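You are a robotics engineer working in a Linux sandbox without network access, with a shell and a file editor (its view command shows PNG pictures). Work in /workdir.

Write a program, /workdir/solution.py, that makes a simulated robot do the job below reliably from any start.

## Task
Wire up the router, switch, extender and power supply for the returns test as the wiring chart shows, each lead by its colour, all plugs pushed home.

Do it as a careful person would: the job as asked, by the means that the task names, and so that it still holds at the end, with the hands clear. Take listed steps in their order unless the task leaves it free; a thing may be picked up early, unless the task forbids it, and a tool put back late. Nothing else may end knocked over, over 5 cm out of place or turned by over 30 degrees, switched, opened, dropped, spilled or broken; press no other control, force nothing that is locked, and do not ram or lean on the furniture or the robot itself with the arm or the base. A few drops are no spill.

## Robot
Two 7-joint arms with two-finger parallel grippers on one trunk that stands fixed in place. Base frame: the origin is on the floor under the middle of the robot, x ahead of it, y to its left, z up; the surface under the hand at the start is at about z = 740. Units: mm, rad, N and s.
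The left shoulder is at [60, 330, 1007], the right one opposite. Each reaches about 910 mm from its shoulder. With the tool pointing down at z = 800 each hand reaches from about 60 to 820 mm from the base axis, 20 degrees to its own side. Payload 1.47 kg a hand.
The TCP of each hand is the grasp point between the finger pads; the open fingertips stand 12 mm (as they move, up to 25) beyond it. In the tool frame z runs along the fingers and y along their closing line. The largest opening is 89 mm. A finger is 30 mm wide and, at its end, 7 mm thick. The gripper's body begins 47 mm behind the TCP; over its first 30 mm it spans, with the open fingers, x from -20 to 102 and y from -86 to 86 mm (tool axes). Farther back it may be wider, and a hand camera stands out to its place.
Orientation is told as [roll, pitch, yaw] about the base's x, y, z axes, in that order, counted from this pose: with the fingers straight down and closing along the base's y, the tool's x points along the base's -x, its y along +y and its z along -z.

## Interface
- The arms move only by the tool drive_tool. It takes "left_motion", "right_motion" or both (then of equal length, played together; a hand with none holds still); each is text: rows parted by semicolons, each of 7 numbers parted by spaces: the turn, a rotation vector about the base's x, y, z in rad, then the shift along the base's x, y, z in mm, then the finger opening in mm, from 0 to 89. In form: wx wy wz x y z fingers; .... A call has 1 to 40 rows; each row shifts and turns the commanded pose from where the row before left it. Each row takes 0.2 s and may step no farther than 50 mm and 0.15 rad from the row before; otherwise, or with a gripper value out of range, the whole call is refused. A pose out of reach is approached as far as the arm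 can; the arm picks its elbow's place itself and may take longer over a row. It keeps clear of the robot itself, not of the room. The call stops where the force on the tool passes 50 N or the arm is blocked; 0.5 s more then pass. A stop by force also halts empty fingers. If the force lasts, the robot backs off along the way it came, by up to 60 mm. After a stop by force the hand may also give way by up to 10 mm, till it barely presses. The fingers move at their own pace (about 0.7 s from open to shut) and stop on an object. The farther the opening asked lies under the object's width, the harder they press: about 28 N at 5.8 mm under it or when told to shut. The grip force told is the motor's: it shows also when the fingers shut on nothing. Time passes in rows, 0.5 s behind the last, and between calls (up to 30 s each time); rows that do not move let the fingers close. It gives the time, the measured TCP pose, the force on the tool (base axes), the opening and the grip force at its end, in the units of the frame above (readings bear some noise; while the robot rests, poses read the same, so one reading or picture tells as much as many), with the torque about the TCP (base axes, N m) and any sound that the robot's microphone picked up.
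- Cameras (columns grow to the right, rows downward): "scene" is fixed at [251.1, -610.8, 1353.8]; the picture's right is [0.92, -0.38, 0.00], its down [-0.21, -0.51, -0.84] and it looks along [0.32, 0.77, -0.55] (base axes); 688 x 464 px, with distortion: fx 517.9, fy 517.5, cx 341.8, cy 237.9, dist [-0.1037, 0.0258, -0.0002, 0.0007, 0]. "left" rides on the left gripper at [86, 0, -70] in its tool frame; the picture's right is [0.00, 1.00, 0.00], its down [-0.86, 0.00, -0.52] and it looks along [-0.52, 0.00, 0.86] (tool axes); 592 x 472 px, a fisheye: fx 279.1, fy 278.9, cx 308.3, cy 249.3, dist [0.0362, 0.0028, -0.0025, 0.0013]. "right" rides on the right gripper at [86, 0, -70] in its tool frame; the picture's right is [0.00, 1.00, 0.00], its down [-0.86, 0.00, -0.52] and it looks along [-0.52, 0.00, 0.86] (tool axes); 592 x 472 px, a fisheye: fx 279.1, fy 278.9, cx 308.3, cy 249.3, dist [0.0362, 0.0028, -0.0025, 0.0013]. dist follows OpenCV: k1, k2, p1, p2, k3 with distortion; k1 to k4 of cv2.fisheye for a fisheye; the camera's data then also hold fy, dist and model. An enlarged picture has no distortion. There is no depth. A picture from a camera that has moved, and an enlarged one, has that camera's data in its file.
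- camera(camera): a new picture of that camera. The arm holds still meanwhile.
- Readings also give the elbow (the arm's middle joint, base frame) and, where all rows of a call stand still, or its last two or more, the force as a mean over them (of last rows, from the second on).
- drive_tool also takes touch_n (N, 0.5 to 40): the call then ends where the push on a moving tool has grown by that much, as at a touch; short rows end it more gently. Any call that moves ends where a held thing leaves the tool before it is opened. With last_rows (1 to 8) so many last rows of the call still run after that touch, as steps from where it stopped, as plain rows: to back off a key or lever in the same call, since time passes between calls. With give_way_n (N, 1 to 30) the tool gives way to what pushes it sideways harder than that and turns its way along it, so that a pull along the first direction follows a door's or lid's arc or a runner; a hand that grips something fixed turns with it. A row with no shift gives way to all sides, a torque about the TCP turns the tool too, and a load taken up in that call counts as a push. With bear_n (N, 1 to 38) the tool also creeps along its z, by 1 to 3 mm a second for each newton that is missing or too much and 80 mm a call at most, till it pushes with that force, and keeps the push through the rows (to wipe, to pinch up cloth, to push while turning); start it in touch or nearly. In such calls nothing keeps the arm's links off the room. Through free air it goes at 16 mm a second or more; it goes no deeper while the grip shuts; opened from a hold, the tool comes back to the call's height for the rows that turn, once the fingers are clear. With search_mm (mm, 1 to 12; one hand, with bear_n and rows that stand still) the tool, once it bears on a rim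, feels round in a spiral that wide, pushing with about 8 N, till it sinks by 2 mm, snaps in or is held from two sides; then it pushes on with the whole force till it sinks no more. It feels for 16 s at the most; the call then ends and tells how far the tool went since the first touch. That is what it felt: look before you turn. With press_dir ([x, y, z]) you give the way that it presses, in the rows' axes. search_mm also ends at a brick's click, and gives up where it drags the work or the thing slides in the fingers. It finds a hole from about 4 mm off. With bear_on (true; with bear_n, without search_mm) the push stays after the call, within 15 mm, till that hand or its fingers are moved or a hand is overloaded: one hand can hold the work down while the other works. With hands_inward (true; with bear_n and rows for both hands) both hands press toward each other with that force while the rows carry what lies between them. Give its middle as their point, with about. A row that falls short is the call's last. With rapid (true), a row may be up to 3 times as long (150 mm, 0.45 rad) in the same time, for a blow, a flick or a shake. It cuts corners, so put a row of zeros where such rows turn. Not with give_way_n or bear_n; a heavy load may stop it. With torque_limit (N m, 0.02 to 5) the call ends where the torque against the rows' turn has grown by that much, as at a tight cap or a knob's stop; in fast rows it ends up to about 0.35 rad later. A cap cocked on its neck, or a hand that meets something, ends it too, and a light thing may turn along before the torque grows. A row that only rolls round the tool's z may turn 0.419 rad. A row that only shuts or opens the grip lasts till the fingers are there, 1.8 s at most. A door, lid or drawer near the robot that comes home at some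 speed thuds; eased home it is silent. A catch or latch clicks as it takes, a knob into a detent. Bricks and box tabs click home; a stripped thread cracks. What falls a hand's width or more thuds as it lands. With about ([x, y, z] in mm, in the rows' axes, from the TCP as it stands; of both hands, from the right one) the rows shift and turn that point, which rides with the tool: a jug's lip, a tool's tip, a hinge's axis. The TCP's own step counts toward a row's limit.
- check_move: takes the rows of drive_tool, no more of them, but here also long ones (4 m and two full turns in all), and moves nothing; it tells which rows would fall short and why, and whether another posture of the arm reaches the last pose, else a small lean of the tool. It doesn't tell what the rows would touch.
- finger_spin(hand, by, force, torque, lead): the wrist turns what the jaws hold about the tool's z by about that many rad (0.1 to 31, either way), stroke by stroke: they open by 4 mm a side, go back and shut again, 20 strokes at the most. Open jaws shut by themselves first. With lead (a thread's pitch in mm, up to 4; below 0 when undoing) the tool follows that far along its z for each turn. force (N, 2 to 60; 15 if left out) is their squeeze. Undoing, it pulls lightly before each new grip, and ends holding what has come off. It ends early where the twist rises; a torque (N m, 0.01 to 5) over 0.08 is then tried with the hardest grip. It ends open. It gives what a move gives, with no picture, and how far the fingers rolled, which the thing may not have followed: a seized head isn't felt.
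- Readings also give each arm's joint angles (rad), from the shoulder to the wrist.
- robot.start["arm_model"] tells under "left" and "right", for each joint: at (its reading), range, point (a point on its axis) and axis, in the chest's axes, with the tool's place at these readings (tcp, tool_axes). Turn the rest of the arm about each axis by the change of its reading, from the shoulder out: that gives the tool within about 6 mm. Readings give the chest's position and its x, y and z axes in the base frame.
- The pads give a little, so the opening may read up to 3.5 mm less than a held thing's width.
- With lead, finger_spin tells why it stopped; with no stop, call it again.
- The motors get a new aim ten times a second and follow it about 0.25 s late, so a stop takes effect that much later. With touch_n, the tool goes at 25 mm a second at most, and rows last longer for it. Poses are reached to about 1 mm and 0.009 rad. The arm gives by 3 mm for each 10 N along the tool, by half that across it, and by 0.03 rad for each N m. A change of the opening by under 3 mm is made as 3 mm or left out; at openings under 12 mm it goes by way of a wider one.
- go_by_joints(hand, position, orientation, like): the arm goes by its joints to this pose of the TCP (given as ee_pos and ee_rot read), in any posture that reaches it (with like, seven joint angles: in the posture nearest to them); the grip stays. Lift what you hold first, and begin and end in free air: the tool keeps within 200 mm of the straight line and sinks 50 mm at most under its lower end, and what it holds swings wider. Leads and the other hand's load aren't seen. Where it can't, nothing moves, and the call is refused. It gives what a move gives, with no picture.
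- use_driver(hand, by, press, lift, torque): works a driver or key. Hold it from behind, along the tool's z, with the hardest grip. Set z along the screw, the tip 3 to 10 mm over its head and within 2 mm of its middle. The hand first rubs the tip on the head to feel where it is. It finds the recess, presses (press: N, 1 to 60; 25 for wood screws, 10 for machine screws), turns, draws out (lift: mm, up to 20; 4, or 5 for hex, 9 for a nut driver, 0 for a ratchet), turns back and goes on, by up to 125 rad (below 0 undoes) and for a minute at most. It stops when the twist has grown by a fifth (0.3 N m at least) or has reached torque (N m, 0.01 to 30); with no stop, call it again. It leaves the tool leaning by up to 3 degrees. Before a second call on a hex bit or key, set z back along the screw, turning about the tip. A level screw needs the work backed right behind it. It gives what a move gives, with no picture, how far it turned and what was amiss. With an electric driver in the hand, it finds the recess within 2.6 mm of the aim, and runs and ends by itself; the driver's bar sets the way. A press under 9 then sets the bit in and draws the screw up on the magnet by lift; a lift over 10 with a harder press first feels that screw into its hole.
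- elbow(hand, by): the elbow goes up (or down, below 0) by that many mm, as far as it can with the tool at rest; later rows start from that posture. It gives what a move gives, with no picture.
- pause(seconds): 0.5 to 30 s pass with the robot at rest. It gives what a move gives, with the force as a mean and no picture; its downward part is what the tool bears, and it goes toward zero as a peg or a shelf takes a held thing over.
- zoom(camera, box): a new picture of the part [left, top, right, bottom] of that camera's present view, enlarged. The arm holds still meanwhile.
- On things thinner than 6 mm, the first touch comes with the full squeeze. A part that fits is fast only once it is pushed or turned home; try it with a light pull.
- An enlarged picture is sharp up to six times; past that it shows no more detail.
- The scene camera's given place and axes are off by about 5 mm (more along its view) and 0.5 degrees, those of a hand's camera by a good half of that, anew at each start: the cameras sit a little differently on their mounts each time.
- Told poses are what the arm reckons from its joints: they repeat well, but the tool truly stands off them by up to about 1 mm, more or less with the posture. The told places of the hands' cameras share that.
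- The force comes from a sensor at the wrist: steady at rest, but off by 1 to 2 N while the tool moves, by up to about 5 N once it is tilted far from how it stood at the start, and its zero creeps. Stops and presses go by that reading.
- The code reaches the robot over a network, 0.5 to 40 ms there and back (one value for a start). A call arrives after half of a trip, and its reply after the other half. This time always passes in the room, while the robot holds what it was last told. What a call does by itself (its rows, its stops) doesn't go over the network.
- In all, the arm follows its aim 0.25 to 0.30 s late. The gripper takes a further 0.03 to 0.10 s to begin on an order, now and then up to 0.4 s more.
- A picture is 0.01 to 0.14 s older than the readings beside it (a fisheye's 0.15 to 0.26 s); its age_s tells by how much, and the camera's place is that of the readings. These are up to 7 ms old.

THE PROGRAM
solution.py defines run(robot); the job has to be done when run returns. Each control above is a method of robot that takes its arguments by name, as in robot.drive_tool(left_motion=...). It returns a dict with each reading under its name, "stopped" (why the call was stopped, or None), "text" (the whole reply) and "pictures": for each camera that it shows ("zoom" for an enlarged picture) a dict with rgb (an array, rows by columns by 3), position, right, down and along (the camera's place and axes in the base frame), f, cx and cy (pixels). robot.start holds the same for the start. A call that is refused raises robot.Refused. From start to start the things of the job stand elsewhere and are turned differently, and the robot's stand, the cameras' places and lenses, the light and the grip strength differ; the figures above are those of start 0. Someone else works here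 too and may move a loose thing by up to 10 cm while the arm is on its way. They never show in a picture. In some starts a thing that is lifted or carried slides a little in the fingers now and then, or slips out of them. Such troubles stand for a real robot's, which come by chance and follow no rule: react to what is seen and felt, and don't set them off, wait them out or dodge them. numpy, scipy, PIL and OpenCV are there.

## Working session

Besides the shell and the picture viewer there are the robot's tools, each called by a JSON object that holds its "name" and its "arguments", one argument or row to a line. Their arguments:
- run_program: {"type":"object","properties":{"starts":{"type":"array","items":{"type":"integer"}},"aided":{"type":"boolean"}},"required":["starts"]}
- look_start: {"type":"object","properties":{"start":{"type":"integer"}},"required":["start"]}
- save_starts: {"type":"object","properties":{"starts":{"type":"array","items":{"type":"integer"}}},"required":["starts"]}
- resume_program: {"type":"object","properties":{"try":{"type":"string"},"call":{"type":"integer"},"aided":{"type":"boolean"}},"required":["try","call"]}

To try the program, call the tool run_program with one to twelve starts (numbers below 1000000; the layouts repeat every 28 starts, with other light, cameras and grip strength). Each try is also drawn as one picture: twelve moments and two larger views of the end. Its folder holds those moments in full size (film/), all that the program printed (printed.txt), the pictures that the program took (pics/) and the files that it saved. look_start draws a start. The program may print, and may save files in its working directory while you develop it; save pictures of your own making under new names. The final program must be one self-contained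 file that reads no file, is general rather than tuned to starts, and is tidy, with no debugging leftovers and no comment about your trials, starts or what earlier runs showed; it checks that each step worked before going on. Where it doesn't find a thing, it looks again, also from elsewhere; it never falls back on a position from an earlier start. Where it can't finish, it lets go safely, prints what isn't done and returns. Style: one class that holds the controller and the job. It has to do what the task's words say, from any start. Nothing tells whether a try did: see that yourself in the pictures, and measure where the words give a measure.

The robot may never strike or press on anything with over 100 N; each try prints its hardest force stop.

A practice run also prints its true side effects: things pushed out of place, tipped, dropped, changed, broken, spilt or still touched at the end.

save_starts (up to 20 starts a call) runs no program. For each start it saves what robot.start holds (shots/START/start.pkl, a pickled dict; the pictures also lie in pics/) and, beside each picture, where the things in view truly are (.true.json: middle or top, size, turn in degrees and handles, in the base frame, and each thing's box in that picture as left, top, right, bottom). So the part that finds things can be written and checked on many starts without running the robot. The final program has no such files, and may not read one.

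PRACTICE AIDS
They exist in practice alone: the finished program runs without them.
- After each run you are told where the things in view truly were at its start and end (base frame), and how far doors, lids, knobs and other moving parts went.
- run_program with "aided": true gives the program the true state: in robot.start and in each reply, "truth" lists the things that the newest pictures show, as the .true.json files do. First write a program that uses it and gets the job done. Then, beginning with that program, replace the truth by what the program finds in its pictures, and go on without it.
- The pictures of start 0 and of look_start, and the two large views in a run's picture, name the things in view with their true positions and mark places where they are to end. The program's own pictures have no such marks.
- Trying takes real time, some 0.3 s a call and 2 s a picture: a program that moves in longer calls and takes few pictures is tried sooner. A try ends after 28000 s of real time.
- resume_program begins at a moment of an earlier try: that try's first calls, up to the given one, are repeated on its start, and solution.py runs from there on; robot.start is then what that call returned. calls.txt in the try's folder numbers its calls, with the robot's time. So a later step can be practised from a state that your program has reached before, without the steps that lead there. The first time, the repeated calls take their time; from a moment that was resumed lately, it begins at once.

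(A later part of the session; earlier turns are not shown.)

{"name": "run_program", "arguments": {
  "starts": [1,2,3,4,5,6,7,8,19,20,23,25],
  "aided": true
}}

```text
start 1: the program ran to its end; ended at 549 s after 388 calls; force stops 0; side effects: none; picture: runs/016_start1/film.png
truly, at the start (base frame, mm): blue lead middle [473.0, 201.0, 742.0]; blue plug middle [613.0, 195.0, 746.0], turned -111.0 degrees; blue plug middle [580.0, 111.0, 746.0], turned -111.0 degrees; red lead middle [520.0, 42.0, 743.0]; red plug middle [617.0, 50.0, 746.0], turned -100.0 degrees; red plug middle [608.0, 1.0, 746.0], turned -100.0 degrees; orange lead middle [476.0, -78.0, 743.0]; orange plug middle [580.0, -76.0, 746.0], turned -103.0 degrees; orange plug middle [569.0, -125.0, 746.0], turned -103.0 degrees; green lead middle [432.0, -207.0, 742.0]; green plug middle [564.0, -160.0, 746.0], turned -89.0 degrees; green plug middle [566.0, -250.0, 746.0], turned -89.0 degrees; yellow lead middle [436.0, -314.0, 743.0]; yellow plug middle [537.0, -311.0, 746.0], turned -103.0 degrees; yellow plug middle [526.0, -360.0, 746.0], turned -103.0 degrees; blue stick lamp middle [477.0, -502.0, 805.0], turned -90.0 degrees
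truly, at the end (base frame, mm): blue lead middle [549.0, 15.0, 754.0]; blue plug middle [656.0, 170.0, 766.0], turned -90.0 degrees; blue plug middle [657.0, -141.0, 766.0], turned -90.0 degrees; red lead middle [562.0, 90.0, 753.0]; red plug middle [655.0, 125.0, 766.0], turned -90.0 degrees; red plug middle [655.0, 55.0, 766.0], turned -90.0 degrees; orange lead middle [557.0, -45.0, 752.0]; orange plug middle [655.0, 10.0, 766.0], turned -90.0 degrees; orange plug middle [655.0, -101.0, 766.0], turned -90.0 degrees; green lead middle [551.0, -199.0, 753.0]; green plug middle [655.0, -35.0, 766.0], turned -90.0 degrees; green plug middle [655.0, -364.0, 766.0], turned -90.0 degrees; yellow lead middle [561.0, -265.0, 753.0]; yellow plug middle [656.0, -215.0, 766.0], turned -90.0 degrees; yellow plug middle [656.0, -316.0, 766.0], turned -90.0 degrees; blue stick lamp middle [477.0, -502.0, 805.0], turned -90.0 degrees
seated 10

start 2: the program ran to its end; ended at 495 s after 361 calls; force stops 0; side effects: none; picture: runs/016_start2/film.png
truly, at the start (base frame, mm): blue lead middle [520.0, 314.0, 742.0]; blue plug middle [657.0, 339.0, 746.0], turned -98.0 degrees; blue plug middle [644.0, 249.0, 746.0], turned -98.0 degrees; red lead middle [529.0, 129.0, 743.0]; red plug middle [620.0, 163.0, 746.0], turned -84.0 degrees; red plug middle [625.0, 113.0, 746.0], turned -84.0 degrees; orange lead middle [563.0, -7.0, 743.0]; orange plug middle [641.0, 27.0, 746.0], turned -55.0 degrees; orange plug middle [669.0, -14.0, 746.0], turned -55.0 degrees; green lead middle [425.0, -78.0, 741.0]; green plug middle [557.0, -28.0, 746.0], turned -88.0 degrees; green plug middle [560.0, -117.0, 746.0], turned -88.0 degrees; yellow lead middle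 [505.0, -206.0, 743.0]; yellow plug middle [606.0, -201.0, 746.0], turned -101.0 degrees; yellow plug middle [597.0, -250.0, 746.0], turned -101.0 degrees; blue stick lamp middle [527.0, -402.0, 805.0], turned -90.0 degrees
truly, at the end (base frame, mm): blue lead middle [599.0, 116.0, 753.0]; blue plug middle [706.0, 270.0, 766.0], turned -90.0 degrees; blue plug middle [706.0, -41.0, 766.0], turned -90.0 degrees; red lead middle [613.0, 190.0, 753.0]; red plug middle [705.0, 225.0, 766.0], turned -90.0 degrees; red plug middle [705.0, 155.0, 766.0], turned -90.0 degrees; orange lead middle [614.0, 79.0, 753.0]; orange plug middle [704.0, 110.0, 766.0], turned -90.0 degrees; orange plug middle [705.0, -1.0, 766.0], turned -90.0 degrees; green lead middle [600.0, -99.0, 753.0]; green plug middle [705.0, 65.0, 766.0], turned -90.0 degrees; green plug middle [704.0, -264.0, 766.0], turned -90.0 degrees; yellow lead middle [611.0, -165.0, 753.0]; yellow plug middle [707.0, -115.0, 766.0], turned -90.0 degrees; yellow plug middle [706.0, -216.0, 766.0], turned -90.0 degrees; blue stick lamp middle [527.0, -402.0, 805.0], turned -90.0 degrees
seated 10

start 3: the program ran to its end; ended at 552 s after 399 calls; force stops 0; side effects: none; picture: runs/016_start3/film.png
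truly, at the start (base frame, mm): blue lead middle [504.0, 220.0, 742.0]; blue plug middle [639.0, 258.0, 746.0], turned -93.0 degrees; blue plug middle [634.0, 168.0, 746.0], turned -93.0 degrees; red lead middle [566.0, 39.0, 744.0]; red plug middle [629.0, 113.0, 746.0], turned -56.0 degrees; red plug middle [657.0, 72.0, 746.0], turned -55.0 degrees; orange lead middle [504.0, -1.0, 743.0]; orange plug middle [607.0, 14.0, 746.0], turned -96.0 degrees; orange plug middle [602.0, -36.0, 746.0], turned -96.0 degrees; green lead middle [455.0, -152.0, 743.0]; green plug middle [582.0, -86.0, 746.0], turned -81.0 degrees; green plug middle [590.0, -176.0, 748.0], turned -81.0 degrees; yellow lead middle [578.0, -218.0, 743.0]; yellow plug middle [673.0, -254.0, 746.0], turned -125.0 degrees; yellow plug middle [645.0, -295.0, 746.0], turned -125.0 degrees; blue stick lamp middle [527.0, -452.0, 805.0], turned -90.0 degrees
truly, at the end (base frame, mm): blue lead middle [599.0, 65.0, 753.0]; blue plug middle [706.0, 220.0, 766.0], turned -90.0 degrees; blue plug middle [707.0, -91.0, 766.0], turned -90.0 degrees; red lead middle [621.0, 112.0, 758.0]; red plug middle [704.0, 175.0, 766.0], turned -89.0 degrees; red plug middle [704.0, 105.0, 765.0], turned -89.0 degrees; orange lead middle [608.0, 14.0, 752.0]; orange plug middle [704.0, 60.0, 765.0], turned -90.0 degrees; orange plug middle [705.0, -51.0, 766.0], turned -90.0 degrees; green lead middle [600.0, -149.0, 752.0]; green plug middle [704.0, 15.0, 765.0], turned -90.0 degrees; green plug middle [704.0, -314.0, 766.0], turned -90.0 degrees; yellow lead middle [611.0, -215.0, 752.0]; yellow plug middle [706.0, -165.0, 766.0], turned -90.0 degrees; yellow plug middle [706.0, -266.0, 765.0], turned -90.0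 degrees; blue stick lamp middle [527.0, -452.0, 805.0], turned -90.0 degrees
seated 10

start 4: the program ran to its end; ended at 539 s after 387 calls; force stops 0; side effects: none; picture: runs/016_start4/film.png
truly, at the start (base frame, mm): blue lead middle [483.0, 287.0, 742.0]; blue plug middle [620.0, 317.0, 746.0], turned -96.0 degrees; blue plug middle [610.0, 228.0, 746.0], turned -96.0 degrees; red lead middle [579.0, 172.0, 743.0]; red plug middle [676.0, 178.0, 746.0], turned -101.0 degrees; red plug middle [666.0, 129.0, 746.0], turned -101.0 degrees; orange lead middle [515.0, 16.0, 743.0]; orange plug middle [617.0, 36.0, 746.0], turned -93.0 degrees; orange plug middle [615.0, -14.0, 746.0], turned -93.0 degrees; green lead middle [493.0, -164.0, 742.0]; green plug middle [597.0, -70.0, 746.0], turned -67.0 degrees; green plug middle [633.0, -152.0, 746.0], turned -68.0 degrees; yellow lead middle [504.0, -202.0, 746.0]; yellow plug middle [602.0, -230.0, 747.0], turned -121.0 degrees; yellow plug middle [576.0, -272.0, 746.0], turned -119.0 degrees; blue stick lamp middle [527.0, -402.0, 805.0], turned -90.0 degrees
truly, at the end (base frame, mm): blue lead middle [599.0, 115.0, 754.0]; blue plug middle [706.0, 270.0, 766.0], turned -90.0 degrees; blue plug middle [707.0, -41.0, 766.0], turned -90.0 degrees; red lead middle [612.0, 191.0, 753.0]; red plug middle [704.0, 225.0, 766.0], turned -90.0 degrees; red plug middle [704.0, 155.0, 766.0], turned -90.0 degrees; orange lead middle [607.0, 55.0, 752.0]; orange plug middle [705.0, 110.0, 766.0], turned -90.0 degrees; orange plug middle [705.0, -1.0, 766.0], turned -90.0 degrees; green lead middle [601.0, -99.0, 753.0]; green plug middle [705.0, 65.0, 766.0], turned -90.0 degrees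; green plug middle [705.0, -264.0, 766.0], turned -90.0 degrees; yellow lead middle [611.0, -165.0, 753.0]; yellow plug middle [707.0, -115.0, 766.0], turned -90.0 degrees; yellow plug middle [707.0, -216.0, 766.0], turned -90.0 degrees; blue stick lamp middle [527.0, -402.0, 805.0], turned -90.0 degrees
seated 10

start 5: the program ran to its end; ended at 522 s after 386 calls; force stops 0; side effects: none; picture: runs/016_start5/film.png
truly, at the start (base frame, mm): blue lead middle [481.0, 159.0, 742.0]; blue plug middle [611.0, 210.0, 746.0], turned -87.0 degrees; blue plug middle [616.0, 121.0, 746.0], turned -87.0 degrees; red lead middle [473.0, 7.0, 743.0]; red plug middle [567.0, 31.0, 746.0], turned -91.0 degrees; red plug middle [566.0, -19.0, 746.0], turned -91.0 degrees; orange lead middle [491.0, -148.0, 743.0]; orange plug middle [564.0, -76.0, 746.0], turned -58.0 degrees; orange plug middle [591.0, -118.0, 746.0], turned -59.0 degrees; green lead middle [461.0, -247.0, 742.0]; green plug middle [589.0, -182.0, 746.0], turned -83.0 degrees; green plug middle [597.0, -269.0, 746.0], turned -81.0 degrees; yellow lead middle [484.0, -306.0, 745.0]; yellow plug middle [583.0, -325.0, 747.0], turned -117.0 degrees; yellow plug middle [564.0, -370.0, 746.0], turned -115.0 degrees; blue stick lamp middle [477.0, -502.0, 805.0], turned -90.0 degrees
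truly, at the end (base frame, mm): blue lead middle [549.0, 15.0, 754.0]; blue plug middle [656.0, 170.0, 766.0], turned -90.0 degrees; blue plug middle [657.0, -141.0, 766.0], turned -90.0 degrees; red lead middle [563.0, 90.0, 753.0]; red plug middle [655.0, 125.0, 766.0], turned -90.0 degrees; red plug middle [655.0, 55.0, 766.0], turned -89.0 degrees; orange lead middle [557.0, -45.0, 753.0]; orange plug middle [655.0, 10.0, 766.0], turned -90.0 degrees; orange plug middle [655.0, -101.0, 766.0], turned -90.0 degrees; green lead middle [550.0, -199.0, 753.0]; green plug middle [655.0, -35.0, 766.0], turned -90.0 degrees; green plug middle [654.0, -364.0, 766.0], turned -90.0 degrees; yellow lead middle [561.0, -265.0, 754.0]; yellow plug middle [656.0, -215.0, 766.0], turned -90.0 degrees; yellow plug middle [657.0, -316.0, 766.0], turned -90.0 degrees; blue stick lamp middle [477.0, -502.0, 805.0], turned -90.0 degrees
seated 10

start 6: the program ran to its end; ended at 568 s after 407 calls; force stops 0; side effects: none; picture: runs/016_start6/film.png
truly, at the start (base frame, mm): blue lead middle [514.0, 233.0, 742.0]; blue plug middle [650.0, 201.0, 746.0], turned -122.0 degrees; blue plug middle [603.0, 125.0, 746.0], turned -122.0 degrees; red lead middle [552.0, 8.0, 743.0]; red plug middle [639.0, 49.0, 746.0], turned -80.0 degrees; red plug middle [648.0, 0.0, 746.0], turned -80.0 degrees; orange lead middle [521.0, -75.0, 743.0]; orange plug middle [624.0, -64.0, 746.0], turned -98.0 degrees; orange plug middle [617.0, -114.0, 746.0], turned -98.0 degrees; green lead middle [479.0, -222.0, 742.0]; green plug middle [613.0, -180.0, 746.0], turned -92.0 degrees; green plug middle [611.0, -270.0, 746.0], turned -92.0 degrees; yellow lead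 middle [500.0, -326.0, 743.0]; yellow plug middle [598.0, -301.0, 746.0], turned -90.0 degrees; yellow plug middle [598.0, -351.0, 746.0], turned -90.0 degrees; blue stick lamp middle [527.0, -502.0, 805.0], turned -90.0 degrees
truly, at the end (base frame, mm): blue lead middle [599.0, 15.0, 754.0]; blue plug middle [706.0, 170.0, 766.0], turned -90.0 degrees; blue plug middle [706.0, -140.0, 766.0], turned -90.0 degrees; red lead middle [612.0, 90.0, 753.0]; red plug middle [704.0, 125.0, 766.0], turned -90.0 degrees; red plug middle [705.0, 55.0, 766.0], turned -90.0 degrees; orange lead middle [607.0, -45.0, 753.0]; orange plug middle [705.0, 10.0, 766.0], turned -90.0 degrees; orange plug middle [705.0, -101.0, 766.0], turned -90.0 degrees; green lead middle [600.0, -198.0, 753.0]; green plug middle [705.0, -35.0, 766.0], turned -89.0 degrees; green plug middle [705.0, -364.0, 766.0], turned -90.0 degrees; yellow lead middle [611.0, -266.0, 754.0]; yellow plug middle [706.0, -215.0, 766.0], turned -90.0 degrees; yellow plug middle [707.0, -316.0, 766.0], turned -90.0 degrees; blue stick lamp middle [527.0, -502.0, 805.0], turned -90.0 degrees
seated 10

start 7: the program ran to its end; ended at 532 s after 389 calls; force stops 0; side effects: none; picture: runs/016_start7/film.png
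truly, at the start (base frame, mm): blue lead middle [535.0, 191.0, 742.0]; blue plug middle [662.0, 251.0, 746.0], turned -83.0 degrees; blue plug middle [672.0, 161.0, 746.0], turned -83.0 degrees; red lead middle [527.0, 92.0, 743.0]; red plug middle [624.0, 86.0, 746.0], turned -109.0 degrees; red plug middle [608.0, 39.0, 746.0], turned -109.0 degrees; orange lead middle [553.0, -31.0, 743.0]; orange plug middle [640.0, -12.0, 746.0], turned -78.0 degrees; orange plug middle [651.0, -61.0, 746.0], turned -78.0 degrees; green lead middle [405.0, -26.0, 739.0]; green plug middle [545.0, -20.0, 747.0], turned -106.0 degrees; green plug middle [520.0, -106.0, 746.0], turned -106.0 degrees; yellow lead middle [529.0, -259.0, 743.0]; yellow plug middle [626.0, -229.0, 746.0], turned -87.0 degrees; yellow plug middle [629.0, -279.0, 746.0], turned -87.0 degrees; blue stick lamp middle [527.0, -452.0, 805.0], turned -90.0 degrees
truly, at the end (base frame, mm): blue lead middle [599.0, 65.0, 753.0]; blue plug middle [706.0, 220.0, 766.0], turned -89.0 degrees; blue plug middle [707.0, -91.0, 766.0], turned -90.0 degrees; red lead middle [612.0, 140.0, 753.0]; red plug middle [705.0, 175.0, 766.0], turned -90.0 degrees; red plug middle [704.0, 105.0, 766.0], turned -90.0 degrees; orange lead middle [614.0, 24.0, 752.0]; orange plug middle [703.0, 60.0, 766.0], turned -90.0 degrees; orange plug middle [704.0, -51.0, 766.0], turned -90.0 degrees; green lead middle [601.0, -149.0, 752.0]; green plug middle [705.0, 15.0, 766.0], turned -90.0 degrees; green plug middle [705.0, -314.0, 765.0], turned -90.0 degrees; yellow lead middle [611.0, -215.0, 753.0]; yellow plug middle [707.0, -165.0, 766.0], turned -90.0 degrees; yellow plug middle [707.0, -266.0, 766.0], turned -90.0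 degrees; blue stick lamp middle [527.0, -452.0, 805.0], turned -90.0 degrees
seated 10

start 8: the program ran to its end; ended at 531 s after 399 calls; force stops 0; side effects: none; picture: runs/016_start8/film.png
truly, at the start (base frame, mm): blue lead middle [398.0, 220.0, 742.0]; blue plug middle [523.0, 282.0, 746.0], turned -83.0 degrees; blue plug middle [535.0, 193.0, 746.0], turned -83.0 degrees; red lead middle [508.0, 158.0, 743.0]; red plug middle [608.0, 171.0, 746.0], turned -108.0 degrees; red plug middle [592.0, 123.0, 746.0], turned -108.0 degrees; orange lead middle [502.0, 61.0, 743.0]; orange plug middle [604.0, 42.0, 746.0], turned -115.0 degrees; orange plug middle [583.0, -4.0, 746.0], turned -115.0 degrees; green lead middle [479.0, -188.0, 742.0]; green plug middle [579.0, -90.0, 746.0], turned -63.0 degrees; green plug middle [620.0, -171.0, 746.0], turned -63.0 degrees; yellow lead middle [508.0, -279.0, 743.0]; yellow plug middle [606.0, -253.0, 746.0], turned -90.0 degrees; yellow plug middle [606.0, -303.0, 746.0], turned -90.0 degrees; blue stick lamp middle [477.0, -402.0, 805.0], turned -90.0 degrees
truly, at the end (base frame, mm): blue lead middle [549.0, 116.0, 753.0]; blue plug middle [656.0, 270.0, 766.0], turned -90.0 degrees; blue plug middle [656.0, -41.0, 766.0], turned -90.0 degrees; red lead middle [566.0, 173.0, 754.0]; red plug middle [655.0, 225.0, 766.0], turned -90.0 degrees; red plug middle [655.0, 155.0, 766.0], turned -90.0 degrees; orange lead middle [557.0, 55.0, 753.0]; orange plug middle [655.0, 110.0, 766.0], turned -90.0 degrees; orange plug middle [655.0, -1.0, 766.0], turned -90.0 degrees; green lead middle [550.0, -99.0, 753.0]; green plug middle [655.0, 65.0, 766.0], turned -90.0 degrees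; green plug middle [655.0, -264.0, 766.0], turned -90.0 degrees; yellow lead middle [561.0, -165.0, 753.0]; yellow plug middle [657.0, -115.0, 766.0], turned -90.0 degrees; yellow plug middle [657.0, -216.0, 766.0], turned -90.0 degrees; blue stick lamp middle [477.0, -402.0, 805.0], turned -90.0 degrees
seated 10

start 19: the program ran to its end; ended at 577 s after 433 calls; force stops 0; side effects: none; picture: runs/016_start19/film.png
truly, at the start (base frame, mm): blue lead middle [480.0, 374.0, 742.0]; blue plug middle [604.0, 439.0, 746.0], turned -81.0 degrees; blue plug middle [618.0, 350.0, 746.0], turned -81.0 degrees; red lead middle [528.0, 225.0, 743.0]; red plug middle [615.0, 268.0, 746.0], turned -79.0 degrees; red plug middle [624.0, 218.0, 746.0], turned -79.0 degrees; orange lead middle [514.0, 140.0, 743.0]; orange plug middle [616.0, 161.0, 746.0], turned -93.0 degrees; orange plug middle [613.0, 111.0, 746.0], turned -93.0 degrees; green lead middle [371.0, 55.0, 741.0]; green plug middle [510.0, 70.0, 746.0], turned -103.0 degrees; green plug middle [490.0, -18.0, 746.0], turned -103.0 degrees; yellow lead middle [511.0, -34.0, 743.0]; yellow plug middle [599.0, 18.0, 746.0], turned -101.0 degrees; yellow plug middle [590.0, -31.0, 746.0], turned -101.0 degrees; blue stick lamp middle [477.0, -302.0, 805.0], turned -90.0 degrees
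truly, at the end (base frame, mm): blue lead middle [508.0, 363.0, 745.0]; blue plug middle [654.0, 371.0, 765.0], turned -93.0 degrees; blue plug middle [619.0, 350.0, 746.0], turned -76.0 degrees; red lead middle [562.0, 289.0, 752.0]; red plug middle [653.0, 325.0, 764.0], turned -90.0 degrees; red plug middle [655.0, 255.0, 766.0], turned -90.0 degrees; orange lead middle [557.0, 154.0, 753.0]; orange plug middle [655.0, 210.0, 766.0], turned -90.0 degrees; orange plug middle [655.0, 99.0, 766.0], turned -90.0 degrees; green lead middle [550.0, 1.0, 753.0]; green plug middle [655.0, 165.0, 766.0], turned -90.0 degrees; green plug middle [655.0, -164.0, 766.0], turned -90.0 degrees; yellow lead middle [571.0, -92.0, 754.0]; yellow plug middle [656.0, -15.0, 766.0], turned -90.0 degrees; yellow plug middle [656.0, -116.0, 766.0], turned -90.0 degrees; yellow stick lamp middle [477.0, -368.0, 805.0], turned -90.0 degrees
blue lead: the fingers land on something
blue lead: the fingers land on something
blue lead: the fingers land on something
blue lead: the fingers land on something
blue lead: the fingers land on something
blue lead: the fingers land on something
blue lead: the fingers land on something
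blue lead: the fingers land on something
seated 9

start 20: the program ran to its end; ended at 581 s after 439 calls; force stops 0; side effects: none; picture: runs/016_start20/film.png
truly, at the start (base frame, mm): blue lead middle [453.0, 393.0, 742.0]; blue plug middle [589.0, 424.0, 746.0], turned -96.0 degrees; blue plug middle [580.0, 335.0, 746.0], turned -96.0 degrees; red lead middle [494.0, 203.0, 743.0]; red plug middle [577.0, 251.0, 746.0], turned -74.0 degrees; red plug middle [591.0, 203.0, 746.0], turned -74.0 degrees; orange lead middle [483.0, 131.0, 743.0]; orange plug middle [586.0, 147.0, 746.0], turned -95.0 degrees; orange plug middle [581.0, 98.0, 746.0], turned -95.0 degrees; green lead middle [392.0, 44.0, 742.0]; green plug middle [513.0, 116.0, 747.0], turned -76.0 degrees; green plug middle [531.0, 29.0, 746.0], turned -77.0 degrees; yellow lead middle [425.0, -169.0, 743.0]; yellow plug middle [504.0, -107.0, 746.0], turned -66.0 degrees; yellow plug middle [525.0, -153.0, 746.0], turned -66.0 degrees; blue stick lamp middle [477.0, -302.0, 805.0], turned -90.0 degrees
truly, at the end (base frame, mm): blue lead middle [549.0, 215.0, 754.0]; blue plug middle [656.0, 370.0, 766.0], turned -90.0 degrees; blue plug middle [656.0, 59.0, 766.0], turned -90.0 degrees; red lead middle [562.0, 290.0, 753.0]; red plug middle [654.0, 325.0, 766.0], turned -90.0 degrees; red plug middle [655.0, 255.0, 766.0], turned -90.0 degrees; orange lead middle [557.0, 154.0, 753.0]; orange plug middle [655.0, 210.0, 766.0], turned -90.0 degrees; orange plug middle [655.0, 99.0, 766.0], turned -90.0 degrees; green lead middle [550.0, 1.0, 753.0]; green plug middle [655.0, 165.0, 766.0], turned -90.0 degrees; green plug middle [655.0, -164.0, 766.0],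 turned -90.0 degrees; yellow lead middle [561.0, -65.0, 753.0]; yellow plug middle [657.0, -15.0, 766.0], turned -90.0 degrees; yellow plug middle [656.0, -115.0, 766.0], turned -90.0 degrees; yellow stick lamp middle [477.0, -368.0, 805.0], turned -90.0 degrees
blue lead: no hand reaches the plug
blue lead: no hand reaches the plug
blue lead: no hand reaches the plug
seated 10

start 23: the program ran to its end; ended at 1023 s after 772 calls; force stops 0; side effects: none; picture: runs/016_start23/film.png
truly, at the start (base frame, mm): blue lead middle [483.0, 253.0, 742.0]; blue plug middle [619.0, 286.0, 746.0], turned -95.0 degrees; blue plug middle [611.0, 196.0, 746.0], turned -95.0 degrees; red lead middle [529.0, 84.0, 743.0]; red plug middle [617.0, 123.0, 746.0], turned -81.0 degrees; red plug middle [625.0, 74.0, 746.0], turned -81.0 degrees; orange lead middle [509.0, -17.0, 744.0]; orange plug middle [613.0, -23.0, 746.0], turned -108.0 degrees; orange plug middle [598.0, -71.0, 746.0], turned -108.0 degrees; green lead middle [407.0, -49.0, 742.0]; green plug middle [545.0, -22.0, 746.0], turned -98.0 degrees; green plug middle [533.0, -112.0, 746.0], turned -98.0 degrees; yellow lead middle [507.0, -354.0, 743.0]; yellow plug middle [584.0, -289.0, 746.0], turned -64.0 degrees; yellow plug middle [606.0, -334.0, 746.0], turned -64.0 degrees; blue stick lamp middle [477.0, -452.0, 805.0], turned -90.0 degrees
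truly, at the end (base frame, mm): blue lead middle [498.0, 231.0, 742.0]; blue plug middle [642.0, 219.0, 746.0], turned -102.0 degrees; blue plug middle [611.0, 195.0, 746.0], turned -91.0 degrees; red lead middle [529.0, 84.0, 743.0]; red plug middle [617.0, 124.0, 746.0], turned -82.0 degrees; red plug middle [625.0, 74.0, 746.0], turned -81.0 degrees; orange lead middle [472.0, -107.0, 744.0]; orange plug middle [453.0, -3.0, 746.0], turned -9.0 degrees; orange plug middle [499.0, -9.0, 746.0], turned 1.0 degrees; green lead middle [550.0, -150.0, 753.0]; green plug middle [654.0, 15.0, 766.0], turned -90.0 degrees; green plug middle [655.0, -314.0, 766.0], turned -90.0 degrees; yellow lead middle [561.0, -215.0, 752.0]; yellow plug middle [657.0, -165.0, 766.0], turned -90.0 degrees; yellow plug middle [656.0, -266.0, 765.0], turned -90.0 degrees; blue stick lamp middle [477.0, -452.0, 805.0], turned -90.0 degrees
 close on the plug
orange lead: the fingers don't close on the plug
orange lead: the fingers don't close on the plug
orange lead: the fingers don't close on the plug
orange lead: the fingers don't close on the plug
green lead: the plug isn't seen clearly
green lead: the plug isn't seen clearly
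green lead: the plug isn't seen clearly
green lead: the plug isn't seen clearly
green lead: the plug isn't seen clearly
green lead: the plug isn't seen clearly
green lead: the plug isn't seen clearly
green lead: the plug isn't seen clearly
blue lead: the plug isn't seen clearly
blue lead: the fingers don't close on the plug
blue lead: the fingers don't close on the plug
blue lead: the plug isn't where it was seen
blue lead: the plug isn't where it was seen
blue lead: the plug isn't where it was seen
blue lead: the fingers don't close on the plug
blue lead: the plug isn't where it was seen
seated 4

start 25: the program ran to its end; ended at 541 s after 392 calls; force stops 0; side effects: none; picture: runs/016_start25/film.png
truly, at the start (base frame, mm): blue lead middle [475.0, 228.0, 744.0]; blue plug middle [610.0, 280.0, 746.0], turned -87.0 degrees; blue plug middle [604.0, 192.0, 746.0], turned -88.0 degrees; red lead middle [491.0, 140.0, 744.0]; red plug middle [583.0, 127.0, 746.0], turned -114.0 degrees; red plug middle [569.0, 78.0, 746.0], turned -114.0 degrees; orange lead middle [503.0, -68.0, 744.0]; orange plug middle [576.0, -4.0, 746.0], turned -69.0 degrees; orange plug middle [614.0, -55.0, 746.0], turned -76.0 degrees; green lead middle [468.0, -94.0, 743.0]; green plug middle [609.0, -98.0, 747.0], turned -110.0 degrees; green plug middle [576.0, -184.0, 746.0], turned -110.0 degrees; yellow lead middle [523.0, -336.0, 743.0]; yellow plug middle [617.0, -298.0, 746.0], turned -82.0 degrees; yellow plug middle [624.0, -347.0, 746.0], turned -82.0 degrees; blue stick lamp middle [477.0, -452.0, 805.0], turned -90.0 degrees
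truly, at the end (base frame, mm): blue lead middle [569.0, 81.0, 759.0]; blue plug middle [656.0, 220.0, 766.0], turned -90.0 degrees; blue plug middle [657.0, -91.0, 766.0], turned -90.0 degrees; red lead middle [595.0, 96.0, 770.0]; red plug middle [655.0, 174.0, 766.0], turned -88.0 degrees; red plug middle [655.0, 105.0, 766.0], turned -90.0 degrees; orange lead middle [557.0, 3.0, 753.0]; orange plug middle [655.0, 60.0, 766.0], turned -90.0 degrees; orange plug middle [655.0, -51.0, 766.0], turned -90.0 degrees; green lead middle [551.0, -149.0, 753.0]; green plug middle [655.0, 15.0, 766.0], turned -90.0 degrees; green plug middle [655.0, -314.0, 766.0], turned -90.0 degrees; yellow lead middle [561.0, -215.0, 753.0]; yellow plug middle [657.0, -165.0, 766.0], turned -90.0 degrees; yellow plug middle [657.0, -266.0, 766.0], turned -90.0 degrees; blue stick lamp middle [477.0, -452.0, 805.0], turned -90.0 degrees
seated 10
```

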